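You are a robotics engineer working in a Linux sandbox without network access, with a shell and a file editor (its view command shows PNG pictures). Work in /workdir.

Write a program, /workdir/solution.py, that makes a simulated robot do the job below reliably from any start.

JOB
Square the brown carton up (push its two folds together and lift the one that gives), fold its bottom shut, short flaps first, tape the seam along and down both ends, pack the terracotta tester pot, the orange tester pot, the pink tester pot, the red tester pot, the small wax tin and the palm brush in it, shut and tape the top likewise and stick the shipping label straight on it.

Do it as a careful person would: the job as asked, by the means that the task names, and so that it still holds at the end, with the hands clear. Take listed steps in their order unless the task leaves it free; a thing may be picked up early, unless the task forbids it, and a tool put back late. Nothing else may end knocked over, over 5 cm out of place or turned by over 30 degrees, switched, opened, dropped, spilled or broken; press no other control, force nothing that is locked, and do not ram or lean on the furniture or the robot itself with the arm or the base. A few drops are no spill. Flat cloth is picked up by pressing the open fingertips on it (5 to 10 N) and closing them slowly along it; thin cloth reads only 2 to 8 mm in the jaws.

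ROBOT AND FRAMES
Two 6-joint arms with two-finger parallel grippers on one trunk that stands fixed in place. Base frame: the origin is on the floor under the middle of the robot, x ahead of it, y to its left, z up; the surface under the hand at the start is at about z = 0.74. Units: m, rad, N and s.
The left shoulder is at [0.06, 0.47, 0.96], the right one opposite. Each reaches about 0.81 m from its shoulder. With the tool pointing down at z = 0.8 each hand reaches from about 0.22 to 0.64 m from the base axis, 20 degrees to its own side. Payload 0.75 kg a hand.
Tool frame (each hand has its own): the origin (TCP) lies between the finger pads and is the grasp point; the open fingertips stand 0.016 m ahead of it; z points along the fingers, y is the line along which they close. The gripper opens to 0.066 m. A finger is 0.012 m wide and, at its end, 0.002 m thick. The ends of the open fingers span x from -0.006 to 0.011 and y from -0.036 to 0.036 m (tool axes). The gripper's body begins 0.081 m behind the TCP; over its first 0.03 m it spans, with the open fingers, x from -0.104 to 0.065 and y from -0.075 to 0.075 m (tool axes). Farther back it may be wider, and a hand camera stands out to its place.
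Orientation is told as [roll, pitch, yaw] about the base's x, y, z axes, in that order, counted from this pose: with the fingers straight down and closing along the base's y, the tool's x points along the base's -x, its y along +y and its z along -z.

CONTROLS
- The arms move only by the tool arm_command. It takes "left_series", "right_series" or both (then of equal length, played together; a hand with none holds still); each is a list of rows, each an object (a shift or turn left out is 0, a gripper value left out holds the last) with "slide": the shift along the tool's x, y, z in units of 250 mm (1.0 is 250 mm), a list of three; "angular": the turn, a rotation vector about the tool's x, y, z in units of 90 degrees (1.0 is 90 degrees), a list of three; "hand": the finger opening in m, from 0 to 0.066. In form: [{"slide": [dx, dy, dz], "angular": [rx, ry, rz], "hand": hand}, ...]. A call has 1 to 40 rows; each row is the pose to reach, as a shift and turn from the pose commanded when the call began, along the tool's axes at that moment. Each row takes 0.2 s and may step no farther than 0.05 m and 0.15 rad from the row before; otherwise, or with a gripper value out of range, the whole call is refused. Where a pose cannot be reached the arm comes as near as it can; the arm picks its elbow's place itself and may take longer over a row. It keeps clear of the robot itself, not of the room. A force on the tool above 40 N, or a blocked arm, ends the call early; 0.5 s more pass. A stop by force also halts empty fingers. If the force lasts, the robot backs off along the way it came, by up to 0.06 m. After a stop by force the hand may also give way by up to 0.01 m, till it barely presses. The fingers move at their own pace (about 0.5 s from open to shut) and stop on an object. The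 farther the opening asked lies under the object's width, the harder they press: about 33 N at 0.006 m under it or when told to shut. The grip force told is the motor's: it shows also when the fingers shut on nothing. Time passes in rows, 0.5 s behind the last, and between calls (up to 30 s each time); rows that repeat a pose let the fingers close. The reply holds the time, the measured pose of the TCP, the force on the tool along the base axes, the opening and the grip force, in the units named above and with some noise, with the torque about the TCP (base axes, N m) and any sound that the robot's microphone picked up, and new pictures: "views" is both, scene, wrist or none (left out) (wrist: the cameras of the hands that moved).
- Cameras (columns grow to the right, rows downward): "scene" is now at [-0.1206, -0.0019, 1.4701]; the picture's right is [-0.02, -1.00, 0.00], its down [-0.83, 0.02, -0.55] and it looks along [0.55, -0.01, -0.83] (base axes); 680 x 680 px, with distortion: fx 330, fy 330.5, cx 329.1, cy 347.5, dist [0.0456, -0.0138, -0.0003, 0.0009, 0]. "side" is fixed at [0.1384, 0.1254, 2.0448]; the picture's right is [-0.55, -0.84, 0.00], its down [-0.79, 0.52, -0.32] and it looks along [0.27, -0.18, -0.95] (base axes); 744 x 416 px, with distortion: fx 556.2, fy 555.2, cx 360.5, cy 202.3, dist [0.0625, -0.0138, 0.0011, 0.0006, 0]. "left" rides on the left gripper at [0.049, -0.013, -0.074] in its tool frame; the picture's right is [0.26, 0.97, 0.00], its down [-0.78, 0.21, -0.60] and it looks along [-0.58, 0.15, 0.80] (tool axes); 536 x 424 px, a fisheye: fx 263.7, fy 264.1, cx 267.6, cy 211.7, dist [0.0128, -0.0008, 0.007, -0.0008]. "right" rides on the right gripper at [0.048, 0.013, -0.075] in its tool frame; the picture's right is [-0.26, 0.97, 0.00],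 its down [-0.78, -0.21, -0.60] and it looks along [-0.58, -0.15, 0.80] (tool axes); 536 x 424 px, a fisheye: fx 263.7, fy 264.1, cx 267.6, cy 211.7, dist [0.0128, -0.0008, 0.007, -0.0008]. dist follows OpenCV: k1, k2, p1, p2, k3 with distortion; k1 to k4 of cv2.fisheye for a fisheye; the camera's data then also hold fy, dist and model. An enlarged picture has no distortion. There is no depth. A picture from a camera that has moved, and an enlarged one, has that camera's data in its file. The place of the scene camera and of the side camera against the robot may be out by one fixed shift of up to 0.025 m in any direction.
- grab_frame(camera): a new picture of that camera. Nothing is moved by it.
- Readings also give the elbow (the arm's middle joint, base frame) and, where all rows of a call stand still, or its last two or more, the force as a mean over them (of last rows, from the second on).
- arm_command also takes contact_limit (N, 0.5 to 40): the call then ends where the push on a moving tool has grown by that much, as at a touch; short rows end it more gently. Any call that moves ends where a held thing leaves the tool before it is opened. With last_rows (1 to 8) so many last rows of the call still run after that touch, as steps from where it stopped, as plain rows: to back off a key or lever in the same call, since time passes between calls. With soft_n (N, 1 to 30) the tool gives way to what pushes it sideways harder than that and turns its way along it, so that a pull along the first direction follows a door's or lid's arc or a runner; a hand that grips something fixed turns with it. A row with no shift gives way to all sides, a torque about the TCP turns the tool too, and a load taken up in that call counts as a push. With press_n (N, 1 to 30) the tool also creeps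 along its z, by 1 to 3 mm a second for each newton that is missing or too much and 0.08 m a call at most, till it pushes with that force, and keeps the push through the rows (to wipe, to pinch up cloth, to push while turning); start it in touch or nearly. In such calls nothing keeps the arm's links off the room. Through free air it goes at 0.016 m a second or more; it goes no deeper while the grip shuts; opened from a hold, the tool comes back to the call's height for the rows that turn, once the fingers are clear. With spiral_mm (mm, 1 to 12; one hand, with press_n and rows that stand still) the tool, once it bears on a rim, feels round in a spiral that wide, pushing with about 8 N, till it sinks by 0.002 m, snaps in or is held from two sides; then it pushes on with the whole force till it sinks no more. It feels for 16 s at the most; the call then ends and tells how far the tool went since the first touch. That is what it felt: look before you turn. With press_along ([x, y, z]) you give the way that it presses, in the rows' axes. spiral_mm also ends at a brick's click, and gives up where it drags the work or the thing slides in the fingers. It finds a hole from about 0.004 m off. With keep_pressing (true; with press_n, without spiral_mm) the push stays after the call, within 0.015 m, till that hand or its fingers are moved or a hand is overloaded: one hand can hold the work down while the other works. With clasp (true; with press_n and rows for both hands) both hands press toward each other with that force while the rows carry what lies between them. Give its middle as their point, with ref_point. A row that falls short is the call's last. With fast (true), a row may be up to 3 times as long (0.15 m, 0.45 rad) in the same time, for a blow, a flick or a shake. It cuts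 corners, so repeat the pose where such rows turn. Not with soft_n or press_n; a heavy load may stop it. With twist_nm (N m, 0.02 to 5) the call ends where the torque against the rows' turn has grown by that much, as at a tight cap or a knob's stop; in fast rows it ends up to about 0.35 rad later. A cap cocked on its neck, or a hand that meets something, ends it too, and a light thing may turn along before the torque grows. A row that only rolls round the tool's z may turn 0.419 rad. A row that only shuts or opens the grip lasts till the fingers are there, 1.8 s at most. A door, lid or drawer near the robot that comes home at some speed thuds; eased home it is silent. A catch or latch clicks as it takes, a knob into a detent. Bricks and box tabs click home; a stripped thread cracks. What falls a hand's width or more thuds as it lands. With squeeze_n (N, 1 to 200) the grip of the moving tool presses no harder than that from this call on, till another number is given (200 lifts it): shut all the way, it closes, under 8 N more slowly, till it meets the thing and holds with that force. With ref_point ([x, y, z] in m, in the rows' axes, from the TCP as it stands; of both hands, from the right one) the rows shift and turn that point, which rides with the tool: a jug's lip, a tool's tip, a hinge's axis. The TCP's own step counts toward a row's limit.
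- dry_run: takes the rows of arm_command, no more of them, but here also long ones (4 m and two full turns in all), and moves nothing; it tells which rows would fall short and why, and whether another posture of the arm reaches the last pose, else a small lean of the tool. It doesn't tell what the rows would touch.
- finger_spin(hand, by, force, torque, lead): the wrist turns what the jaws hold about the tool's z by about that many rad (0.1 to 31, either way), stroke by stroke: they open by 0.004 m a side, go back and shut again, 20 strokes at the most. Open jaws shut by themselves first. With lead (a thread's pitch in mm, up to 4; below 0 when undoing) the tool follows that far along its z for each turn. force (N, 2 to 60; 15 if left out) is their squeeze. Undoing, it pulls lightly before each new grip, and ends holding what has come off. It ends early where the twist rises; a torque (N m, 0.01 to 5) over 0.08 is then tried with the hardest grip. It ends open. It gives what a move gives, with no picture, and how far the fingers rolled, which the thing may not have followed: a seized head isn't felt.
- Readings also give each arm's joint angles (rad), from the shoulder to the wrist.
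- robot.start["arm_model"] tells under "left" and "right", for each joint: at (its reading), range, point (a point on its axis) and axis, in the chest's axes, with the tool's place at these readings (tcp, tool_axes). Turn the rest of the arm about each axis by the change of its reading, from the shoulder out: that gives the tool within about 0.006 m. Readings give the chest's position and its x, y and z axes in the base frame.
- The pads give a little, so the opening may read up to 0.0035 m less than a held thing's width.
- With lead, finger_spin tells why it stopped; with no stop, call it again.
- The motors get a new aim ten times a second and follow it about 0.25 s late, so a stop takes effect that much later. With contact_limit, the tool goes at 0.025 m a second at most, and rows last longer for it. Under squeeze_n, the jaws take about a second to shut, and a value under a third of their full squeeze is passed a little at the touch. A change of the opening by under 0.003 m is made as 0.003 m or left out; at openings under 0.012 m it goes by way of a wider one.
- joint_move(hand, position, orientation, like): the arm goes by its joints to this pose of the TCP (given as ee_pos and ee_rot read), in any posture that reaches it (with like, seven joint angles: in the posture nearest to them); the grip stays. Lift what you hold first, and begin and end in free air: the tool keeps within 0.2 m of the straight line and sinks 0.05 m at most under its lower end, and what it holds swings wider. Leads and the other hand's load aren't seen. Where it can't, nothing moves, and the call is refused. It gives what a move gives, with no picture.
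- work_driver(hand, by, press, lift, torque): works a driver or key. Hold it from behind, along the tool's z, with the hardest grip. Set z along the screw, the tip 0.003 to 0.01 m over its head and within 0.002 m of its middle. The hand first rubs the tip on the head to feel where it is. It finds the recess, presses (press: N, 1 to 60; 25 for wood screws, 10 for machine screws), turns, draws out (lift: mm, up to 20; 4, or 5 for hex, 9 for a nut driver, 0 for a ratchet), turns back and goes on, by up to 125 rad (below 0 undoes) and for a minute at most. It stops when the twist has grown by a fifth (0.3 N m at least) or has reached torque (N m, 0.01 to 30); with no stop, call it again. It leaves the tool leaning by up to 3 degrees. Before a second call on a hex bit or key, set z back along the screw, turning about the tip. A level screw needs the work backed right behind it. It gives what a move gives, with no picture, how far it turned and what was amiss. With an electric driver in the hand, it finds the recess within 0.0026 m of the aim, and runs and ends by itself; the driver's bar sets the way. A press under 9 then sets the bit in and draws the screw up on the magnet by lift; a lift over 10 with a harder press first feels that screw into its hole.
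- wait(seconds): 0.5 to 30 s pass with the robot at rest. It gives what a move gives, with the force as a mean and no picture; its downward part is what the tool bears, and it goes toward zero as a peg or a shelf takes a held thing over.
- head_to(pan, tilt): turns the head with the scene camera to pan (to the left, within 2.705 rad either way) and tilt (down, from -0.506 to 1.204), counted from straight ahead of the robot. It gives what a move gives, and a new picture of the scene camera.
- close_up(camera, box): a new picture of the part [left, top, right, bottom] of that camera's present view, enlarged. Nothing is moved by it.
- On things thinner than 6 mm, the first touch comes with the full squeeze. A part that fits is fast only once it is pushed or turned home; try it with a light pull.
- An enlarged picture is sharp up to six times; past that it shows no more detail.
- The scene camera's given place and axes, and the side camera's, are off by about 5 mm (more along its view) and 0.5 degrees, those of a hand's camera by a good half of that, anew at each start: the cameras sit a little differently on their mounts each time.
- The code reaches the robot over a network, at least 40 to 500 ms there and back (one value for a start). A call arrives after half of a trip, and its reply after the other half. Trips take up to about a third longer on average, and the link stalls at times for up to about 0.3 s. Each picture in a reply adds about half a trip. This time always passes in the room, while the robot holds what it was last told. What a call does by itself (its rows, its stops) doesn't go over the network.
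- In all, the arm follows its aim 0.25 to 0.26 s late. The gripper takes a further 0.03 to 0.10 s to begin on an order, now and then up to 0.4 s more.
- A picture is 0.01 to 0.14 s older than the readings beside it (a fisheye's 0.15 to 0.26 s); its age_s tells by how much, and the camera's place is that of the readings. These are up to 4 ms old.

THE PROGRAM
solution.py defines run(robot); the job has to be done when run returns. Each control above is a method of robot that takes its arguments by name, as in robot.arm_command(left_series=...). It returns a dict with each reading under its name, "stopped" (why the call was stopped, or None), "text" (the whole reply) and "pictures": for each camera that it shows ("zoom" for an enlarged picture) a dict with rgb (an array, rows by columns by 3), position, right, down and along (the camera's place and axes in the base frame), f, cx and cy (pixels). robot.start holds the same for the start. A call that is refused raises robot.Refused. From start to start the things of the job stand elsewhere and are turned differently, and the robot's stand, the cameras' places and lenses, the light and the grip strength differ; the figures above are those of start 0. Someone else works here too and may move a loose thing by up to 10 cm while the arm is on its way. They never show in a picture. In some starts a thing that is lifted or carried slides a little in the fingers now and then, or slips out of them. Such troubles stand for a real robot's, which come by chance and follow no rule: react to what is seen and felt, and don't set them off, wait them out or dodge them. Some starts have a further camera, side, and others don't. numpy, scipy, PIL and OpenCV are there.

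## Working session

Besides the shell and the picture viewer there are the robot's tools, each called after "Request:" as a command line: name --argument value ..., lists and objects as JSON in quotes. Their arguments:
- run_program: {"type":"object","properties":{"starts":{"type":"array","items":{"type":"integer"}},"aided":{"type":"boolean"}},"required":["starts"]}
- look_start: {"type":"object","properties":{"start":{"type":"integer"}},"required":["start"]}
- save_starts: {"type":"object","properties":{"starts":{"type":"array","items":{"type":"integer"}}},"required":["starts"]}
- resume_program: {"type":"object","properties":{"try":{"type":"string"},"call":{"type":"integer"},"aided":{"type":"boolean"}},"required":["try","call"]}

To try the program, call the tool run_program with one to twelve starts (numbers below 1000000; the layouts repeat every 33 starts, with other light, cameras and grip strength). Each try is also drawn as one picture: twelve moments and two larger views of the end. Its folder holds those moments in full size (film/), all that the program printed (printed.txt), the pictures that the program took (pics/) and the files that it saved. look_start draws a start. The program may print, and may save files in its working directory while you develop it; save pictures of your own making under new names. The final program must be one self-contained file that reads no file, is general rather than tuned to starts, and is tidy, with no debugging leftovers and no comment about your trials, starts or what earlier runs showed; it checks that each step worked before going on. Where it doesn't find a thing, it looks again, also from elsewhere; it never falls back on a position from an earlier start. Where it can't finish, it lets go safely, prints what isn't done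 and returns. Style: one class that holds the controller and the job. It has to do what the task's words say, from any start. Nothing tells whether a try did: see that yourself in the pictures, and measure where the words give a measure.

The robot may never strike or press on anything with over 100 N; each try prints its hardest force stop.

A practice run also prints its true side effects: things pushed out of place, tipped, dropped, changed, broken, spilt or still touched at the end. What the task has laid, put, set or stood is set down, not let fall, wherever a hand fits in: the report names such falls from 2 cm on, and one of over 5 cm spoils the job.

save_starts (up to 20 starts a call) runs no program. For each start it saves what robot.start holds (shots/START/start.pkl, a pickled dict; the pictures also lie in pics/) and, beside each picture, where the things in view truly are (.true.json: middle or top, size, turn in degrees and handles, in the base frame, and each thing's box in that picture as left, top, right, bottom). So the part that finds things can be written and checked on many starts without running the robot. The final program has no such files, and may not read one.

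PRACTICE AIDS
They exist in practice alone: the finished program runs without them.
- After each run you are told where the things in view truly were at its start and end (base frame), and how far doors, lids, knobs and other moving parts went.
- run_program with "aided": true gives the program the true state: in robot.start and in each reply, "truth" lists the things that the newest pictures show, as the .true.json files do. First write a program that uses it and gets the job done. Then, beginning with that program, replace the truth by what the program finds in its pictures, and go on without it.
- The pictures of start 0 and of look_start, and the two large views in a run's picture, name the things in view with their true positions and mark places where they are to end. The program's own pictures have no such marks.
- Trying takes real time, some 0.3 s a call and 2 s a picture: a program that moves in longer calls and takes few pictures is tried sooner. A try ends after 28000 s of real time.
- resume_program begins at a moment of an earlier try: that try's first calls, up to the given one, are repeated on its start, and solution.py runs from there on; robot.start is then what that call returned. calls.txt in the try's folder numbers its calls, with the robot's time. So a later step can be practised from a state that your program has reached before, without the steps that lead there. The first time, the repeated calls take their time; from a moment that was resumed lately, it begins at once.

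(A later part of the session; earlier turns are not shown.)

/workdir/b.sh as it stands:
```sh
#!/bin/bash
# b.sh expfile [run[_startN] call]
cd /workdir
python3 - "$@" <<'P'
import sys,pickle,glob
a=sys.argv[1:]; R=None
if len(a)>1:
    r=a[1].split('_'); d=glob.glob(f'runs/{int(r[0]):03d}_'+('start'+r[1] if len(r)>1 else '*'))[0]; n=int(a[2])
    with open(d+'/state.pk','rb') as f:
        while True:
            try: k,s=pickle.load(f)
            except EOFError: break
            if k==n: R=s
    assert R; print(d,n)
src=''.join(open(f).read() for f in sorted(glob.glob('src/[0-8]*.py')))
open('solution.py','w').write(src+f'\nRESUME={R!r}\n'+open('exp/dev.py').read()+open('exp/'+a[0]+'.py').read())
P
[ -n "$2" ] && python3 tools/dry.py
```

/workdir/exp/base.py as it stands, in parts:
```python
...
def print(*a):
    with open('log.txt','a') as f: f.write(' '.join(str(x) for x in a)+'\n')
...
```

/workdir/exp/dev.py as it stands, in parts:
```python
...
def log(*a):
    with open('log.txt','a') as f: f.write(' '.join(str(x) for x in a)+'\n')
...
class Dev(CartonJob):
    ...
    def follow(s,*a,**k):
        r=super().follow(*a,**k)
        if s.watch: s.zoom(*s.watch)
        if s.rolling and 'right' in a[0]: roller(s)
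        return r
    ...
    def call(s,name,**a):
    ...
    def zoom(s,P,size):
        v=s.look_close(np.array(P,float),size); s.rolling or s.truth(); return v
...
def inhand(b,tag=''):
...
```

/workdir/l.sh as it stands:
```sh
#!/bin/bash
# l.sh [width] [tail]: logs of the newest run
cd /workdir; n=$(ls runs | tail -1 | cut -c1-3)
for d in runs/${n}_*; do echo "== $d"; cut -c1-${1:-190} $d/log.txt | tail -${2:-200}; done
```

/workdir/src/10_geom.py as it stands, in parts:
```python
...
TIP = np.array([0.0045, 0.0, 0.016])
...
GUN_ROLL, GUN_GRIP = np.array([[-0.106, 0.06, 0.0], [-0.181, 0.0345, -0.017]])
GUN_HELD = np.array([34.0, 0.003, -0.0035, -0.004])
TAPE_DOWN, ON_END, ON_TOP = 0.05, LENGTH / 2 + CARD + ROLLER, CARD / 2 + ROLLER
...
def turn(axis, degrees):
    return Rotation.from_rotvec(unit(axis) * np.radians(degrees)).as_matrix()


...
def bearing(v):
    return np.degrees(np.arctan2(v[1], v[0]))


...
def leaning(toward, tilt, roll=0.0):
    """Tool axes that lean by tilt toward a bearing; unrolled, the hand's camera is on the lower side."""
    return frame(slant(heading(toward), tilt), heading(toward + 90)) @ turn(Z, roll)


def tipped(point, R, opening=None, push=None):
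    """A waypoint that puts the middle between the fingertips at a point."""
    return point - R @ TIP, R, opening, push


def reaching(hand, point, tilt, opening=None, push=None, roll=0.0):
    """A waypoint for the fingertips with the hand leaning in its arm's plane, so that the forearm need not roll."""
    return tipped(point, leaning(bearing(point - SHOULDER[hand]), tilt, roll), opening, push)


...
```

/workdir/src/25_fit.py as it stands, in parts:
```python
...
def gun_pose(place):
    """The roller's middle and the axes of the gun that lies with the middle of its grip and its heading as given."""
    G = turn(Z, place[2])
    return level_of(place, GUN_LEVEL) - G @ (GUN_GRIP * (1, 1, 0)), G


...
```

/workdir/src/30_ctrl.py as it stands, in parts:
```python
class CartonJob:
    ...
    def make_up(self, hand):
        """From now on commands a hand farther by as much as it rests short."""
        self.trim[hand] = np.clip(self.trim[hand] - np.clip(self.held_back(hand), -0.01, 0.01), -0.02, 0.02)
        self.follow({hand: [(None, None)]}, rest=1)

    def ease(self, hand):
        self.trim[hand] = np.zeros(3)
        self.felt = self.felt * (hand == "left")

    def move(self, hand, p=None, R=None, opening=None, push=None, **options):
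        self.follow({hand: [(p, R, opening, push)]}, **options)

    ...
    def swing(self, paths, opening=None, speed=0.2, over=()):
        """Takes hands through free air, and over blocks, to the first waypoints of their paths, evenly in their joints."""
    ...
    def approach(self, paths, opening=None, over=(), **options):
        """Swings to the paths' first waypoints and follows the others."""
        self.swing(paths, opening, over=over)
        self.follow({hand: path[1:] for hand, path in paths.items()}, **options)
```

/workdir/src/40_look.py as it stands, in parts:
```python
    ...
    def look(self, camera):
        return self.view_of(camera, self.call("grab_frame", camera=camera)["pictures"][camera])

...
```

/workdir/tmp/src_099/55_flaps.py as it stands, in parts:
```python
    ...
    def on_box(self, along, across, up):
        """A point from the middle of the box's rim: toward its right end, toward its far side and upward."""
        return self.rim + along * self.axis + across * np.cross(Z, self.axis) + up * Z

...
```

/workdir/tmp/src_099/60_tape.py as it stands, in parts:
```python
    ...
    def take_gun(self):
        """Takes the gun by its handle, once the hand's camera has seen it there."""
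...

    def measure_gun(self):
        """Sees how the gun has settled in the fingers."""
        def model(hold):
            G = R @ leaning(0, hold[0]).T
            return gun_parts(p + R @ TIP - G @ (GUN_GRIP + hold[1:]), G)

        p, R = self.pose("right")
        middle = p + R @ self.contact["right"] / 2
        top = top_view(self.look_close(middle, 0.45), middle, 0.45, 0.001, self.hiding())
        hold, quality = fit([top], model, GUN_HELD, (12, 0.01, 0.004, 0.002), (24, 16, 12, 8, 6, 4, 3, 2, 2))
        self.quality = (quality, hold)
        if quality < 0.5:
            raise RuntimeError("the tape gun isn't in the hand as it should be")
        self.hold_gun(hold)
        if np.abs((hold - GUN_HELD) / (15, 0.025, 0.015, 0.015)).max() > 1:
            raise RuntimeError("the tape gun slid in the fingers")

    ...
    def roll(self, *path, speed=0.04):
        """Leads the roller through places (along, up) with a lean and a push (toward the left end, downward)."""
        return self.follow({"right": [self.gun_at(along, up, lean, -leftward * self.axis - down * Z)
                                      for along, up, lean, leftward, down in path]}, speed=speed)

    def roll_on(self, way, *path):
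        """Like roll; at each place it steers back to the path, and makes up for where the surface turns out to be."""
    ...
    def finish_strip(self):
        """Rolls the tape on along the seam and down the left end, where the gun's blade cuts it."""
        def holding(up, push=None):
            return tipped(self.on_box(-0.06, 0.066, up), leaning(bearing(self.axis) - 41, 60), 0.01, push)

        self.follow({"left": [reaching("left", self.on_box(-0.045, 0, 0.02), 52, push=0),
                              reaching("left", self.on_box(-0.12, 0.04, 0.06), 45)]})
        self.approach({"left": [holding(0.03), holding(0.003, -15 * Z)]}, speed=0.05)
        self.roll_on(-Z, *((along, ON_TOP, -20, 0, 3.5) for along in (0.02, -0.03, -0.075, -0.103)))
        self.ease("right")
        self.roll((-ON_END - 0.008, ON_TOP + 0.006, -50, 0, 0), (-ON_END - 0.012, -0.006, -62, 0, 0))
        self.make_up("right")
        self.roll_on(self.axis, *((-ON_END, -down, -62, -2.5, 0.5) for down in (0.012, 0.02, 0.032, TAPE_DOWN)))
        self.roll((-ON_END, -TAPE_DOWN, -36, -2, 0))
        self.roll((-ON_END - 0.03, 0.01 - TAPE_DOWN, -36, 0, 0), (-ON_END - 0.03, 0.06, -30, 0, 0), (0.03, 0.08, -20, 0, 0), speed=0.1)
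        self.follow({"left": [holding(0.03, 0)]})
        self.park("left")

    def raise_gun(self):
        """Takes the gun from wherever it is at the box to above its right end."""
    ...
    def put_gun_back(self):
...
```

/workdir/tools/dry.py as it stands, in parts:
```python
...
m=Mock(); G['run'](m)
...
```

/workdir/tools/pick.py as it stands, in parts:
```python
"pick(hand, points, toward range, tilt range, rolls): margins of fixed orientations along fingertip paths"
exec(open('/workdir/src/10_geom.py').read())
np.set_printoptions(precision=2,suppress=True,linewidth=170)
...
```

```bash
cd /workdir; grep -n "pick\|things" runs/102_start13/log.txt | head -5 | cut -c1-90; cat > exp/e72.py <<'E'
def script(b):
    b.take_gun(); log('grip',b.now['right_grasp_force']); b.put_gun_back()
E
n=$(grep -m1 "> pick" runs/102_start13/log.txt | sed 's/^#\([0-9]*\).*/\1/'); echo $n; ./b.sh e72 102_13 $n
```

```text
7:  #67 things red[545,-56]e[0,-6] pin[409,103]e[2,-5] ter[392,22]e[1,-5] ora[322,27]e[1,-
8:#69 t=109 real=112 > pick left red pot 0.035
11:#92 t=158 real=142 > pick left palm brush 0.035
13:#97 !! pick: the palm brush is not where it was
18:  #113 things pin[409,103]e[2,-5] ter[392,22]e[1,-5] ora[322,27]e[1,-4] wax[549,111]e[2
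69
runs/102_start13 69
DRY t=27 ok
```

Request:
resume_program --try "102_start13" --call 69 --aided true

```text
start 13: the program ran to its end; ended at 155 s after 23 calls; force stops 0; side effects: none; picture: runs/109_start13/film.png
truly, at the start (base frame, m): terracotta tester pot middle [0.391, 0.027, 0.766], turned 76.0 degrees; brown carton inside top [0.411, -0.214, 0.823], turned -103.0 degrees; orange tester pot middle [0.321, 0.031, 0.766], turned -10.0 degrees; pink tester pot middle [0.407, 0.108, 0.766], turned -172.0 degrees; red tester pot middle [0.545, -0.05, 0.766], turned -48.0 degrees; small wax tin middle [0.547, 0.117, 0.754], turned -179.0 degrees; palm brush middle [0.421, -0.045, 0.771], turned 142.0 degrees; shipping label middle [0.636, 0.055, 0.815], turned -97.0 degrees; brown carton left wall middle [0.461, -0.194, 0.748], turned to 2.0 degrees (shut 90.0, open 0.0); brown carton back wall middle [0.419, -0.38, 0.751], turned to 178.0 degrees (shut 90.0, open 0.0); brown carton front bottom flap middle [0.365, -0.204, 0.742], turned to 0.0 degrees (shut 90.0, open 0.0); brown carton left bottom flap middle [0.375, -0.175, 0.748], turned to 0.0 degrees (shut 90.0, open 0.0); brown carton back bottom flap middle [0.33, -0.36, 0.751], turned to 0.0 degrees (shut 90.0, open 0.0); brown carton left top flap middle [0.546, -0.214, 0.748], turned to 0.0 degrees (shut 90.0, open 0.0); brown carton front top flap middle [0.543, -0.244, 0.742], turned to 0.0 degrees (shut 90.0, open 0.0); brown carton back top flap middle [0.508, -0.4, 0.751], turned to 0.0 degrees (shut 90.0, open 0.0)
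truly, at the end (base frame, m): terracotta tester pot middle [0.391, 0.027, 0.766], turned 76.0 degrees; brown carton inside top [0.411, -0.214, 0.823], turned -103.0 degrees; orange tester pot middle [0.321, 0.031, 0.766], turned -10.0 degrees; pink tester pot middle [0.407, 0.108, 0.766], turned -172.0 degrees; red tester pot middle [0.545, -0.05, 0.766], turned -48.0 degrees; small wax tin middle [0.547, 0.117, 0.754], turned -179.0 degrees; palm brush middle [0.421, -0.045, 0.771], turned 142.0 degrees; shipping label middle [0.636, 0.055, 0.815], turned -97.0 degrees; red tape gun middle [0.501, -0.663, 0.769], turned -8.0 degrees; spindle middle [0.415, -0.865, 0.808], turned -90.0 degrees; spindle middle [0.415, -0.925, 0.808], turned -90.0 degrees; brown carton right top flap middle [0.497, -0.428, 0.745], turned to -0.0 degrees (shut 90.0, open 0.0); cracked spindle middle [0.57, -0.953, 0.818], turned -90.0 degrees; brown carton back top flap middle [0.508, -0.4, 0.751], turned to 0.0 degrees (shut 90.0, open 0.0); brown carton back wall middle [0.419, -0.38, 0.751], turned to 178.0 degrees (shut 90.0, open 0.0); brown carton right bottom flap middle [0.327, -0.39, 0.745], turned to -0.0 degrees (shut 90.0, open 0.0)
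truly, parts that move: brown carton left wall turns from 90 (shut) to 0 (open) degrees: 2 at the start, 2 to 2 on the way, 2 at the end; brown carton back wall turns from 90 (shut) to 0 (open) degrees: 178 at the start, 178 to 178 on the way, 178 at the end; brown carton front bottom flap turns from 90 (shut) to 0 (open) degrees: 0 at the start, 0 to 0 on the way, 0 at the end; brown carton left bottom flap turns from 90 (shut) to 0 (open) degrees: 0 at the start, 0 to 0 on the way, 0 at the end; brown carton back bottom flap turns from 90 (shut) to 0 (open) degrees: 0 at the start, 0 to 0 on the way, 0 at the end; brown carton left top flap turns from 90 (shut) to 0 (open) degrees: 0 at the start, 0 to 0 on the way, 0 at the end; brown carton front top flap turns from 90 (shut) to 0 (open) degrees: 0 at the start, 0 to 0 on the way, 0 at the end; brown carton back top flap turns from 90 (shut) to 0 (open) degrees: 0 at the start, 0 to 0 on the way, 0 at the end
```

```bash
cd /workdir; ./l.sh 150; grep "> pick" runs/102_start13/log.txt runs/102_start1/log.txt | cut -c1-90
```

```text
== runs/109_start13
#69 t=122 real=0 > take_gun
  #72 gun [ 0.449 -0.675 -9.712] err -5 -3 -0.7
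  #77 confirm [ 2 -1] q 0.68 err [-2 -4]
grip 22.0
#82 t=139 real=19 > put_gun_back
end #92 t=155 real=34
runs/102_start13/log.txt:#69 t=109 real=112 > pick left red pot 0.035
runs/102_start13/log.txt:#92 t=158 real=142 > pick left palm brush 0.035
runs/102_start13/log.txt:#115 t=176 real=164 > pick right palm brush 0.035
runs/102_start13/log.txt:#138 t=212 real=193 > pick left orange pot 0.035
runs/102_start1/log.txt:#69 t=125 real=130 > pick left terracotta pot 0.035
runs/102_start1/log.txt:#92 t=181 real=160 > pick right palm brush 0.035
```

```bash
cd /workdir
cat > exp/e73.py <<'E'
def script(b):
    roller, G = gun_pose(b.gun)
    p, R = roller + G @ b.in_hand[0], G @ b.in_hand[1]
    inhand(b); b.look('right')
    b.swing({"right": [(p + 0.16 * Z, R)]}); inhand(b); b.look('right')
    for up in (.15,.13,.11,.08,.05,.03):
        b.move('right',p+up*Z,speed=.1); inhand(b); b.look('right')
E
./b.sh e73 106_13 395
```

```text
runs/106_start13 395
DRY t=14 ok
```

Request:
resume_program --try "106_start13" --call 395 --aided true

```text
start 13: the program ran to its end; ended at 793 s after 25 calls; force stops 0; side effects: kit carton back bottom is still touched; kit gun is still touched; picture: runs/110_start13/film.png
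truly, at the start (base frame, m): terracotta tester pot middle [0.391, 0.027, 0.766], turned 76.0 degrees; brown carton inside top [0.411, -0.214, 0.823], turned -103.0 degrees; orange tester pot middle [0.321, 0.031, 0.766], turned -10.0 degrees; pink tester pot middle [0.407, 0.108, 0.766], turned -172.0 degrees; red tester pot middle [0.545, -0.05, 0.766], turned -48.0 degrees; small wax tin middle [0.547, 0.117, 0.754], turned -179.0 degrees; palm brush middle [0.421, -0.045, 0.771], turned 142.0 degrees; shipping label middle [0.636, 0.055, 0.815], turned -97.0 degrees; brown carton left wall middle [0.461, -0.194, 0.748], turned to 2.0 degrees (shut 90.0, open 0.0); brown carton back wall middle [0.419, -0.38, 0.751], turned to 178.0 degrees (shut 90.0, open 0.0); brown carton front bottom flap middle [0.365, -0.204, 0.742], turned to 0.0 degrees (shut 90.0, open 0.0); brown carton left bottom flap middle [0.375, -0.175, 0.748], turned to 0.0 degrees (shut 90.0, open 0.0); brown carton back bottom flap middle [0.33, -0.36, 0.751], turned to 0.0 degrees (shut 90.0, open 0.0); brown carton left top flap middle [0.546, -0.214, 0.748], turned to 0.0 degrees (shut 90.0, open 0.0); brown carton front top flap middle [0.543, -0.244, 0.742], turned to 0.0 degrees (shut 90.0, open 0.0); brown carton back top flap middle [0.508, -0.4, 0.751], turned to 0.0 degrees (shut 90.0, open 0.0)
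truly, at the end (base frame, m): brown carton middle [0.326, -0.221, 0.871], turned -59.0 degrees; terracotta tester pot middle [0.391, 0.027, 0.766], turned 76.0 degrees; brown carton inside top [0.396, -0.179, 0.916], turned -59.0 degrees; orange tester pot middle [0.326, 0.109, 0.766], turned -16.0 degrees; pink tester pot middle [0.407, 0.108, 0.766], turned -172.0 degrees; red tester pot middle [0.49, 0.059, 0.766], turned -104.0 degrees; small wax tin middle [0.547, 0.117, 0.754], turned -179.0 degrees; palm brush middle [0.611, -0.062, 0.771], turned -175.0 degrees; shipping label middle [0.636, 0.055, 0.815], turned -97.0 degrees; red tape gun middle [0.497, -0.667, 0.79], turned -9.0 degrees; brown carton left bottom flap middle [0.36, -0.12, 0.918], turned to 90.0 degrees (shut 90.0, open 0.0); brown carton back bottom flap middle [0.434, -0.161, 0.922], turned to 90.3 degrees (shut 90.0, open 0.0); brown carton back wall middle [0.469, -0.14, 0.871], turned to 91.6 degrees (shut 90.0, open 0.0); brown carton left wall middle [0.34, -0.085, 0.871], turned to 88.4 degrees (shut 90.0, open 0.0); brown carton front bottom flap middle [0.361, -0.2, 0.922], turned to 90.1 degrees (shut 90.0, open 0.0); brown carton right bottom flap middle [0.435, -0.241, 0.918], turned to 90.0 degrees (shut 90.0, open 0.0)
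truly, parts that move: brown carton left wall turns from 90 (shut) to 0 (open) degrees: 2 at the start, 2 to 88.4 on the way, 88.4 at the end; brown carton back wall turns from 90 (shut) to 0 (open) degrees: 178 at the start, 91.6 to 178 on the way, 91.6 at the end; brown carton front bottom flap turns from 90 (shut) to 0 (open) degrees: 0 at the start, 0 to 90.3 on the way, 90.1 at the end; brown carton left bottom flap turns from 90 (shut) to 0 (open) degrees: 0 at the start, 0 to 90 on the way, 90 at the end; brown carton back bottom flap turns from 90 (shut) to 0 (open) degrees: 0 at the start, 0 to 90.3 on the way, 90.3 at the end; brown carton left top flap turns from 90 (shut) to 0 (open) degrees: 0 at the start, 0 to 0 on the way, -0 at the end; brown carton front top flap turns from 90 (shut) to 0 (open) degrees: 0 at the start, 0 to 0 on the way, 0 at the end; brown carton back top flap turns from 90 (shut) to 0 (open) degrees: 0 at the start, 0 to 0 on the way, 0 at the end
```

```bash
cd /workdir; ./l.sh 150;  python3 tools/m.py last -k right -c 4 -s 400
```

```text
== runs/110_start13
   t=777 tip [-184   34  -14] tilt 32.2 twist -0.5 roll 0.2 o22.0
   t=787 tip [-185   30  -19] tilt 38.5 twist 0.1 roll 0.3 o22.0
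   t=788 tip [-185   30  -19] tilt 38.4 twist 0.0 roll 0.1 o22.0
   t=789 tip [-185   29  -19] tilt 38.4 twist -0.1 roll -0.0 o22.0
   t=790 tip [-185   30  -19] tilt 38.6 twist -0.5 roll -0.0 o22.0
   t=791 tip [-184   29  -19] tilt 38.3 twist -0.2 roll -0.2 o22.0
   t=792 tip [-184   29  -19] tilt 38.3 twist -0.0 roll -0.2 o22.0
   t=793 tip [-185   30  -19] tilt 38.2 twist -0.2 roll 0.0 o22.0
end #420 t=793 real=38
runs/110_start13 8
```

```bash
cd /workdir; sed -n '394,400p' runs/106_start13/calls.txt; sed -n '405,411p' runs/102_start13/calls.txt; sed -n '428,431p' runs/102_start1/calls.txt; cat > exp/e74.py <<'E'
def script(b):
    roller, G = gun_pose(b.gun)
    p, R = roller + G @ b.in_hand[0], G @ b.in_hand[1]
    print(b.q['right'])
    b.swing({"right": [(p + 0.16 * Z, R)]}); print(b.q['right'],b.n,b.now['time_s'])
    b.swing({"right": [(p + 0.03 * Z, R), (p, R)]}, speed=0.1); print(b.q['right'],b.n,b.now['time_s'])
E
./b.sh e74 106_13 395;  ./b.sh e74 102_1 429
```

```text
394 775.5 s arm_command
395 777.3 s arm_command
396 783.9 s arm_command
397 785.5 s arm_command
398 786.3 s joint_move
399 788.6 s arm_command
405 804.2 s arm_command
406 806.0 s arm_command
407 812.4 s arm_command
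408 813.9 s arm_command
409 814.7 s joint_move
410 816.9 s arm_command
411 817.6 s arm_command
428 1005.7 s arm_command
429 1007.7 s arm_command
430 1011.9 s arm_command
431 1013.0 s arm_command
runs/106_start13 395
[-0.345  0.339  1.29  -2.075 -1.377 -0.705]
[-0.618  0.081  2.116 -2.38  -0.421  2.057] 398 8.4
[-0.618  0.425  2.197 -1.207 -0.306  0.823] 400 12.3
DRY t=12 ok
runs/102_start1 429
[-0.368  0.312  1.326  1.048  1.38   2.441]
[-0.525  0.338  1.75   0.854  0.827 -1.537] 432 11.400000000000002
[-0.525  0.609  1.821  1.18   0.644 -1.971] 434 14.500000000000004
DRY t=15 ok
```

```bash
cd /workdir; cat > exp/e73.py <<'E'
def script(b):
    roller, G = gun_pose(b.gun)
    p, R = roller + G @ b.in_hand[0], G @ b.in_hand[1]
    b.call('wait',seconds=4); inhand(b)
    for k in range(3):
        b.swing({"right": [(p + 0.03 * Z, R), (p, R)]}, speed=0.1); inhand(b)
        b.swing({"right": [(p + 0.16 * Z, R)]}); inhand(b)
E
./b.sh e73 106_13 398
```

```text
runs/106_start13 398
DRY t=27 ok
```

Request:
resume_program --try "106_start13" --call 398 --aided true

```text
start 13: the program ran to its end; ended at 819 s after 20 calls; force stops 0; side effects: kit carton back bottom is still touched; kit gun is still touched; picture: runs/111_start13/film.png
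truly, at the start (base frame, m): terracotta tester pot middle [0.391, 0.027, 0.766], turned 76.0 degrees; brown carton inside top [0.411, -0.214, 0.823], turned -103.0 degrees; orange tester pot middle [0.321, 0.031, 0.766], turned -10.0 degrees; pink tester pot middle [0.407, 0.108, 0.766], turned -172.0 degrees; red tester pot middle [0.545, -0.05, 0.766], turned -48.0 degrees; small wax tin middle [0.547, 0.117, 0.754], turned -179.0 degrees; palm brush middle [0.421, -0.045, 0.771], turned 142.0 degrees; shipping label middle [0.636, 0.055, 0.815], turned -97.0 degrees; brown carton left wall middle [0.461, -0.194, 0.748], turned to 2.0 degrees (shut 90.0, open 0.0); brown carton back wall middle [0.419, -0.38, 0.751], turned to 178.0 degrees (shut 90.0, open 0.0); brown carton front bottom flap middle [0.365, -0.204, 0.742], turned to 0.0 degrees (shut 90.0, open 0.0); brown carton left bottom flap middle [0.375, -0.175, 0.748], turned to 0.0 degrees (shut 90.0, open 0.0); brown carton back bottom flap middle [0.33, -0.36, 0.751], turned to 0.0 degrees (shut 90.0, open 0.0); brown carton left top flap middle [0.546, -0.214, 0.748], turned to 0.0 degrees (shut 90.0, open 0.0); brown carton front top flap middle [0.543, -0.244, 0.742], turned to 0.0 degrees (shut 90.0, open 0.0); brown carton back top flap middle [0.508, -0.4, 0.751], turned to 0.0 degrees (shut 90.0, open 0.0)
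truly, at the end (base frame, m): brown carton middle [0.327, -0.221, 0.871], turned -59.0 degrees; terracotta tester pot middle [0.391, 0.027, 0.766], turned 76.0 degrees; brown carton inside top [0.397, -0.179, 0.916], turned -59.0 degrees; orange tester pot middle [0.326, 0.109, 0.766], turned -16.0 degrees; pink tester pot middle [0.407, 0.108, 0.766], turned -172.0 degrees; red tester pot middle [0.49, 0.059, 0.766], turned -104.0 degrees; small wax tin middle [0.547, 0.117, 0.754], turned -179.0 degrees; palm brush middle [0.611, -0.062, 0.771], turned -175.0 degrees; shipping label middle [0.636, 0.055, 0.815], turned -97.0 degrees; red tape gun middle [0.499, -0.667, 0.919], turned -9.0 degrees; brown carton left bottom flap middle [0.36, -0.12, 0.918], turned to 90.0 degrees (shut 90.0, open 0.0); brown carton back bottom flap middle [0.434, -0.161, 0.922], turned to 90.3 degrees (shut 90.0, open 0.0); brown carton back wall middle [0.469, -0.14, 0.871], turned to 91.6 degrees (shut 90.0, open 0.0); brown carton left wall middle [0.34, -0.085, 0.871], turned to 88.4 degrees (shut 90.0, open 0.0); brown carton front bottom flap middle [0.361, -0.2, 0.922], turned to 90.0 degrees (shut 90.0, open 0.0); brown carton right bottom flap middle [0.435, -0.241, 0.918], turned to 90.0 degrees (shut 90.0, open 0.0)
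truly, parts that move: brown carton left wall turns from 90 (shut) to 0 (open) degrees: 2 at the start, 2 to 88.4 on the way, 88.4 at the end; brown carton back wall turns from 90 (shut) to 0 (open) degrees: 178 at the start, 91.6 to 178 on the way, 91.6 at the end; brown carton front bottom flap turns from 90 (shut) to 0 (open) degrees: 0 at the start, 0 to 90.1 on the way, 90 at the end; brown carton left bottom flap turns from 90 (shut) to 0 (open) degrees: 0 at the start, 0 to 90 on the way, 90 at the end; brown carton back bottom flap turns from 90 (shut) to 0 (open) degrees: 0 at the start, 0 to 90.3 on the way, 90.3 at the end; brown carton left top flap turns from 90 (shut) to 0 (open) degrees: 0 at the start, 0 to 0 on the way, 0 at the end; brown carton front top flap turns from 90 (shut) to 0 (open) degrees: 0 at the start, 0 to 0 on the way, 0 at the end; brown carton back top flap turns from 90 (shut) to 0 (open) degrees: 0 at the start, 0 to 0 on the way, 0 at the end
```

```bash
cd /workdir; ./l.sh 150
```

```text
== runs/111_start13
   t=791 tip [-185   30  -19] tilt 38.2 twist 0.4 roll 0.4 o22.0
   t=795 tip [-184   30  -19] tilt 38.4 twist -0.1 roll 0.1 o22.0
   t=800 tip [-185   30  -20] tilt 38.2 twist 0.0 roll 0.6 o22.0
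   t=805 tip [-184   30  -19] tilt 38.6 twist -0.1 roll 0.0 o22.0
   t=810 tip [-185   30  -19] tilt 38.3 twist -0.2 roll 0.3 o22.0
   t=814 tip [-185   30  -19] tilt 38.6 twist 0.3 roll -0.0 o22.0
   t=819 tip [-184   29  -19] tilt 38.3 twist -0.1 roll 0.6 o22.0
end #418 t=819 real=51
```

```bash
cd /workdir; cat > tmp/e.py <<'E'
from tools.ed import *
sub('src/60_tape.py','''    def measure_gun(self):''','''    def wring_gun(self, angle):
        """Notes that the gun has twisted about the fingers' line."""
        p, R = self.in_hand
        twisted = R @ turn(Z, -angle)
        self.in_hand = (p + (R - twisted) @ TIP, twisted)
        self.contact["right"] = -twisted.T @ self.in_hand[0]

    def measure_gun(self):''',
'''        self.roll_on(self.axis, *((-ON_END, -down, -62, -2.5, 0.5) for down in (0.012, 0.02, 0.032, TAPE_DOWN)))
''','''        self.roll((-ON_END, -0.014, -62, 0, 0))
        self.wring_gun(GUN_PLAY)
        self.roll_on(self.axis, *((-ON_END, -down, -62, -3, 0.5) for down in (0.014, 0.02, 0.032, TAPE_DOWN)))
''')
sub('src/10_geom.py','GUN_HELD = np.array([34.0, 0.003, -0.0035, -0.004])','GUN_HELD, GUN_PLAY = np.array([34.0, 0.003, -0.0035, -0.004]), 8')
E
PYTHONPATH=. python3 tmp/e.py; cat > exp/e67.py <<'E'
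def script(b):
    b.rolling=True; b.watch=(b.on_box(-.08,0,.0),.5); b.heard.clear()
    b.finish_strip(); b.rolling=False; b.watch=None; inhand(b); b.raise_gun(); inhand(b)
E
./b.sh e67 102_13 294
```

```text
runs/102_start13 294
DRY t=57 ok
```

Request:
resume_program --try "102_start13" --call 294 --aided true

```text
start 13: the program ran to its end; ended at 617 s after 42 calls; force stops 0; side effects: kit gun is still touched; picture: runs/112_start13/film.png
truly, at the start (base frame, m): terracotta tester pot middle [0.391, 0.027, 0.766], turned 76.0 degrees; brown carton inside top [0.411, -0.214, 0.823], turned -103.0 degrees; orange tester pot middle [0.321, 0.031, 0.766], turned -10.0 degrees; pink tester pot middle [0.407, 0.108, 0.766], turned -172.0 degrees; red tester pot middle [0.545, -0.05, 0.766], turned -48.0 degrees; small wax tin middle [0.547, 0.117, 0.754], turned -179.0 degrees; palm brush middle [0.421, -0.045, 0.771], turned 142.0 degrees; shipping label middle [0.636, 0.055, 0.815], turned -97.0 degrees; brown carton left wall middle [0.461, -0.194, 0.748], turned to 2.0 degrees (shut 90.0, open 0.0); brown carton back wall middle [0.419, -0.38, 0.751], turned to 178.0 degrees (shut 90.0, open 0.0); brown carton front bottom flap middle [0.365, -0.204, 0.742], turned to 0.0 degrees (shut 90.0, open 0.0); brown carton left bottom flap middle [0.375, -0.175, 0.748], turned to 0.0 degrees (shut 90.0, open 0.0); brown carton back bottom flap middle [0.33, -0.36, 0.751], turned to 0.0 degrees (shut 90.0, open 0.0); brown carton left top flap middle [0.546, -0.214, 0.748], turned to 0.0 degrees (shut 90.0, open 0.0); brown carton front top flap middle [0.543, -0.244, 0.742], turned to 0.0 degrees (shut 90.0, open 0.0); brown carton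 back top flap middle [0.508, -0.4, 0.751], turned to 0.0 degrees (shut 90.0, open 0.0)
truly, at the end (base frame, m): brown carton middle [0.324, -0.223, 0.871], turned -59.0 degrees; terracotta tester pot middle [0.391, 0.027, 0.766], turned 76.0 degrees; brown carton inside top [0.394, -0.18, 0.916], turned -59.0 degrees; orange tester pot middle [0.326, 0.109, 0.766], turned -16.0 degrees; pink tester pot middle [0.407, 0.108, 0.766], turned -172.0 degrees; red tester pot middle [0.49, 0.059, 0.766], turned -104.0 degrees; small wax tin middle [0.547, 0.117, 0.754], turned -179.0 degrees; palm brush middle [0.611, -0.062, 0.771], turned -175.0 degrees; shipping label middle [0.636, 0.055, 0.815], turned -97.0 degrees; red tape gun middle [0.569, -0.472, 1.051], turned 139.0 degrees; brown carton right wall middle [0.453, -0.278, 0.871], turned to 88.5 degrees (shut 90.0, open 0.0); brown carton right bottom flap middle [0.433, -0.242, 0.918], turned to 90.0 degrees (shut 90.0, open 0.0); carton leaflet middle [0.737, -0.286, 0.873], turned -94.0 degrees; brown carton back bottom flap middle [0.432, -0.162, 0.922], turned to 90.3 degrees (shut 90.0, open 0.0); brown carton front bottom flap middle [0.359, -0.202, 0.922], turned to 90.2 degrees (shut 90.0, open 0.0); brown carton back wall middle [0.466, -0.141, 0.871], turned to 91.5 degrees (shut 90.0, open 0.0)
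truly, parts that move: brown carton left wall turns from 90 (shut) to 0 (open) degrees: 2 at the start, 2 to 88.5 on the way, 88.5 at the end; brown carton back wall turns from 90 (shut) to 0 (open) degrees: 178 at the start, 91.5 to 178 on the way, 91.5 at the end; brown carton front bottom flap turns from 90 (shut) to 0 (open) degrees: 0 at the start, 0 to 90.3 on the way, 90.2 at the end; brown carton left bottom flap turns from 90 (shut) to 0 (open) degrees: 0 at the start, 0 to 90 on the way, 90 at the end; brown carton back bottom flap turns from 90 (shut) to 0 (open) degrees: 0 at the start, 0 to 90.3 on the way, 90.3 at the end; brown carton left top flap turns from 90 (shut) to 0 (open) degrees: 0 at the start, 0 to 0 on the way, 0 at the end; brown carton front top flap turns from 90 (shut) to 0 (open) degrees: 0 at the start, 0 to 0 on the way, 0 at the end; brown carton back top flap turns from 90 (shut) to 0 (open) degrees: 0 at the start, 0 to 0 on the way, 0 at the end
```

```bash
cd /workdir; ./l.sh 150 14
```

```text
== runs/112_start13
  #306 [-75   0  11] true [-76  -1  14] ax [0 3] lean -18 rot [-2 -1  0] F [ 6 -5  0] box 0 o22.0 rip
  #308 [-103    0   11] true [-105   -1   14] ax [-1  3] lean -18 rot [ 0 -2  0] F [ 6 -5  0] box 0 o22.0 rip
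  #310 [-138   -2  -14] true [-143   -1  -15] ax [-1  1] lean -61 rot [ 0 -1 -1] F [13 -7 -6] box 0 o22.0
  #312 [-139   -1   -5] true [-144    1   -5] ax [0 1] lean -61 rot [ 0 -1 -1] F [ 1  0 -9] box 0 o22.0
  #314 [-126    0  -16] true [-131    1  -17] ax [-1  1] lean -61 rot [ 0 -1 -1] F [-14  10  -4] box 0 o22.0
  #316 [-123    0  -14] true [-127   -5  -13] ax [-1  4] lean -62 rot [-3 -2 -1] F [-18   8  -6] box 0 o23.2 rip
  #318 [-121   -1  -18] true [-127   -9  -20] ax [-2  4] lean -61 rot [-2 -3 -2] F [-18   7  -4] box 0 o23.5
  #320 [-120    0  -30] true [-127   -8  -33] ax [-2  4] lean -61 rot [-2 -3 -2] F [-7  0 -1] box 0 o23.8
  #322 [-119    0  -48] true [-128   -9  -53] ax [-2  4] lean -60 rot [-2 -3 -3] F [-5 -1  0] box 0 o23.8
  #324 [-113    4  -48] true [-131   -6  -53] ax [-1  4] lean -33 rot [-1 -4 -5] F [-13   7  -4] box 0 o24.8 snap
  #326 [38  1 79] true [27  0 78] ax [2 3] lean -17 rot [-3 -1 -3] F [-5  8  1] box 0 o24.3
   t=605 tip [-183   34  -15] tilt 39.2 twist -9.8 roll -1.1 o24.0
   t=617 tip [-185   33  -13] tilt 30.6 twist -1.3 roll -0.7 o21.7
end #336 t=617 real=77
```

```bash
cd /workdir; python3 tools/m.py last -k zoom -c 6 -s 280; f=$(ls runs/112_start13/pics/*zoom.png | tail -3 | head -1); python3 -c "
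import cv2,sys
a=cv2.imread('$f'); cv2.imwrite('tmp/m.png',cv2.resize(a,(600,600)))"
```

```text
runs/112_start13 18
```

View /workdir/tmp/m.png

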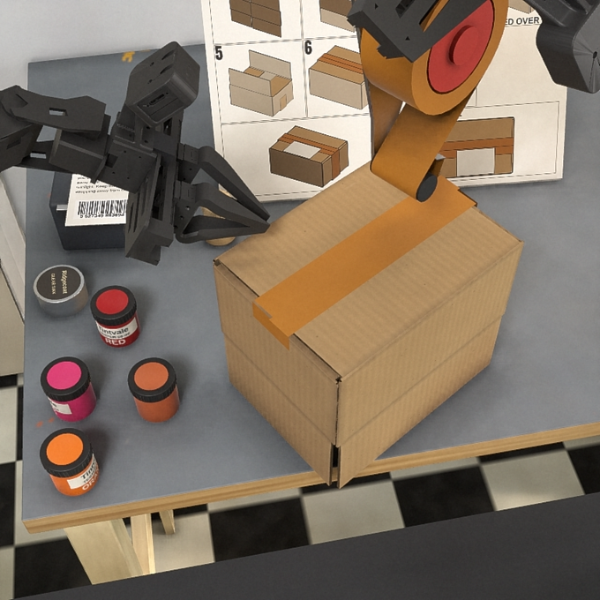

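```bash
cd /workdir; cat > exp/e75.py <<'E'
def script(b):
    self=b
    def holding(up, push=None):
        return tipped(self.on_box(-0.06, 0.066, up), leaning(bearing(self.axis) - 41, 60), 0.01, push)
    self.follow({"left": [reaching("left", self.on_box(-0.045, 0, 0.02), 52, push=0),reaching("left", self.on_box(-0.12, 0.04, 0.06), 45)]})
    self.approach({"left": [holding(0.03), holding(0.003, -15 * Z)]}, speed=0.05)
    self.roll_on(-Z, *((along, ON_TOP, -20, 0, 3.5) for along in (0.02, -0.03, -0.075, -0.103)))
    self.ease("right")
    self.roll((-ON_END - 0.008, ON_TOP + 0.006, -50, 0, 0), (-ON_END - 0.014, -0.016, -62, 0, 0))
    self.make_up("right")
    b.rolling=True; b.watch=(b.on_box(-.08,0,.0),.5); b.heard.clear(); b.hn=0
    for down in (.016,.032,.05):
        self.roll((-ON_END-.014,-down,-62,0,0),speed=.08)
        self.roll((-ON_END+.012,-down,-62,0,0),speed=.15)
        self.roll((-ON_END-.014,-down,-62,0,0),speed=.08)
    self.roll((-ON_END+.008, -TAPE_DOWN, -62, 0, 0),(-ON_END+.008, -TAPE_DOWN, -36, -2, 0))
    self.roll((-ON_END - 0.03, 0.01 - TAPE_DOWN, -36, 0, 0), (-ON_END - 0.03, 0.06, -30, 0, 0), (0.03, 0.08, -20, 0, 0), speed=0.1)
    inhand(b)
E
./b.sh e75 102_13 294; cat > tools/z.sh <<'E'
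#!/bin/bash
# z.sh k [size]: k-th last zoom picture of the newest run -> tmp/m.png
cd /workdir; d=$(ls -d runs/* | tail -1); f=$(ls $d/pics/*zoom.png | sort -V | tail -$1 | head -1)
python3 -c "
import cv2
cv2.imwrite('tmp/m.png',cv2.resize(cv2.imread('$f'),(${2:-500},)*2,interpolation=cv2.INTER_AREA))"
E
chmod +x tools/z.sh
```

```text
runs/102_start13 294
DRY t=41 ok
```

Request:
resume_program --try "102_start13" --call 294 --aided true

```text
start 13: the program ran to its end; ended at 600 s after 33 calls; force stops 0; side effects: kit carton back bottom is still touched; kit gun is still touched; picture: runs/113_start13/film.png
truly, at the start (base frame, m): terracotta tester pot middle [0.391, 0.027, 0.766], turned 76.0 degrees; brown carton inside top [0.411, -0.214, 0.823], turned -103.0 degrees; orange tester pot middle [0.321, 0.031, 0.766], turned -10.0 degrees; pink tester pot middle [0.407, 0.108, 0.766], turned -172.0 degrees; red tester pot middle [0.545, -0.05, 0.766], turned -48.0 degrees; small wax tin middle [0.547, 0.117, 0.754], turned -179.0 degrees; palm brush middle [0.421, -0.045, 0.771], turned 142.0 degrees; shipping label middle [0.636, 0.055, 0.815], turned -97.0 degrees; brown carton left wall middle [0.461, -0.194, 0.748], turned to 2.0 degrees (shut 90.0, open 0.0); brown carton back wall middle [0.419, -0.38, 0.751], turned to 178.0 degrees (shut 90.0, open 0.0); brown carton front bottom flap middle [0.365, -0.204, 0.742], turned to 0.0 degrees (shut 90.0, open 0.0); brown carton left bottom flap middle [0.375, -0.175, 0.748], turned to 0.0 degrees (shut 90.0, open 0.0); brown carton back bottom flap middle [0.33, -0.36, 0.751], turned to 0.0 degrees (shut 90.0, open 0.0); brown carton left top flap middle [0.546, -0.214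, 0.748], turned to 0.0 degrees (shut 90.0, open 0.0); brown carton front top flap middle [0.543, -0.244, 0.742], turned to 0.0 degrees (shut 90.0, open 0.0); brown carton back top flap middle [0.508, -0.4, 0.751], turned to 0.0 degrees (shut 90.0, open 0.0)
truly, at the end (base frame, m): brown carton middle [0.328, -0.223, 0.872], turned -58.0 degrees; terracotta tester pot middle [0.391, 0.027, 0.766], turned 76.0 degrees; brown carton inside top [0.397, -0.18, 0.916], turned -58.0 degrees; orange tester pot middle [0.326, 0.109, 0.766], turned -16.0 degrees; pink tester pot middle [0.407, 0.108, 0.766], turned -172.0 degrees; red tester pot middle [0.49, 0.059, 0.766], turned -104.0 degrees; small wax tin middle [0.547, 0.117, 0.754], turned -179.0 degrees; palm brush middle [0.611, -0.062, 0.771], turned -175.0 degrees; shipping label middle [0.636, 0.055, 0.815], turned -97.0 degrees; red tape gun middle [0.411, -0.204, 1.155], turned -63.0 degrees; brown carton left bottom flap middle [0.36, -0.122, 0.918], turned to 90.0 degrees (shut 90.0, open 0.0); brown carton back bottom flap middle [0.434, -0.162, 0.922], turned to 90.3 degrees (shut 90.0, open 0.0); brown carton back wall middle [0.469, -0.14, 0.871], turned to 91.5 degrees (shut 90.0, open 0.0); brown carton left wall middle [0.339, -0.087, 0.871], turned to 88.5 degrees (shut 90.0, open 0.0); brown carton front bottom flap middle [0.362, -0.202, 0.922], turned to 90.2 degrees (shut 90.0, open 0.0); brown carton right bottom flap middle [0.437, -0.241, 0.918], turned to 90.0 degrees (shut 90.0, open 0.0)
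truly, parts that move: brown carton left wall turns from 90 (shut) to 0 (open) degrees: 2 at the start, 2 to 88.5 on the way, 88.5 at the end; brown carton back wall turns from 90 (shut) to 0 (open) degrees: 178 at the start, 91.5 to 178 on the way, 91.5 at the end; brown carton front bottom flap turns from 90 (shut) to 0 (open) degrees: 0 at the start, 0 to 90.3 on the way, 90.2 at the end; brown carton left bottom flap turns from 90 (shut) to 0 (open) degrees: 0 at the start, 0 to 90 on the way, 90 at the end; brown carton back bottom flap turns from 90 (shut) to 0 (open) degrees: 0 at the start, 0 to 90.3 on the way, 90.3 at the end; brown carton left top flap turns from 90 (shut) to 0 (open) degrees: 0 at the start, 0 to 0 on the way, 0 at the end; brown carton front top flap turns from 90 (shut) to 0 (open) degrees: 0 at the start, 0 to 0 on the way, 0 at the end; brown carton back top flap turns from 90 (shut) to 0 (open) degrees: 0 at the start, 0 to 0 on the way, 0 at the end
```

```bash
cd /workdir; ./l.sh 150 14; tools/z.sh 2
```

```text
== runs/113_start13
  #306 [-141   -1  -14] true [-147    0  -15] ax [-1  1] lean -61 rot [ 0 -1 -1] F [ 6 -4 -7] box 0 o22.0
  #308 [-119    1  -17] true [-127    1  -21] ax [-1  1] lean -59 rot [ 0 -1 -2] F [-17   8  -6] box 0 o22.0
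  #310 [-141    1  -15] true [-150    2  -19] ax [-1  1] lean -59 rot [ 0 -1 -3] F [13 -8 -5] box 0 o22.0
  #312 [-142    2  -32] true [-149    2  -35] ax [-1  1] lean -60 rot [ 0 -1 -2] F [ 3 -1 -2] box 0 o22.0
  #314 [-116    3  -34] true [-126    2  -38] ax [-1  1] lean -59 rot [ 0 -2 -3] F [-14   9  -4] box 0 o22.2
  #316 [-140    0  -30] true [-149    0  -34] ax [-1  1] lean -59 rot [ 0 -1 -3] F [13 -8 -5] box 0 o22.0
  #318 [-140    1  -49] true [-150    0  -54] ax [-1  1] lean -59 rot [ 0 -1 -3] F [-2  1 -1] box 0 o22.0
  #320 [-115    3  -51] true [-125    2  -58] ax [-1  1] lean -58 rot [ 0 -2 -3] F [-15   7  -6] box 1 o22.2
  #322 [-140    0  -49] true [-150   -1  -55] ax [-1  1] lean -59 rot [ 0 -1 -3] F [12 -7 -4] box 1 o22.2
  #324 [-111    3  -44] true [-127    3  -49] ax [-1  1] lean -33 rot [ 1 -2 -5] F [-12   7  -3] box 1 o22.7 snap
  #326 [33 -1 85] true [20  4 83] ax [-2  1] lean -17 rot [ 1  0 -3] F [-5  8  1] box 1 o22.2
   t=600 tip [-182   34  -15] tilt 39.7 twist -3.3 roll -1.0 o22.2
end #327 t=600 real=57
```

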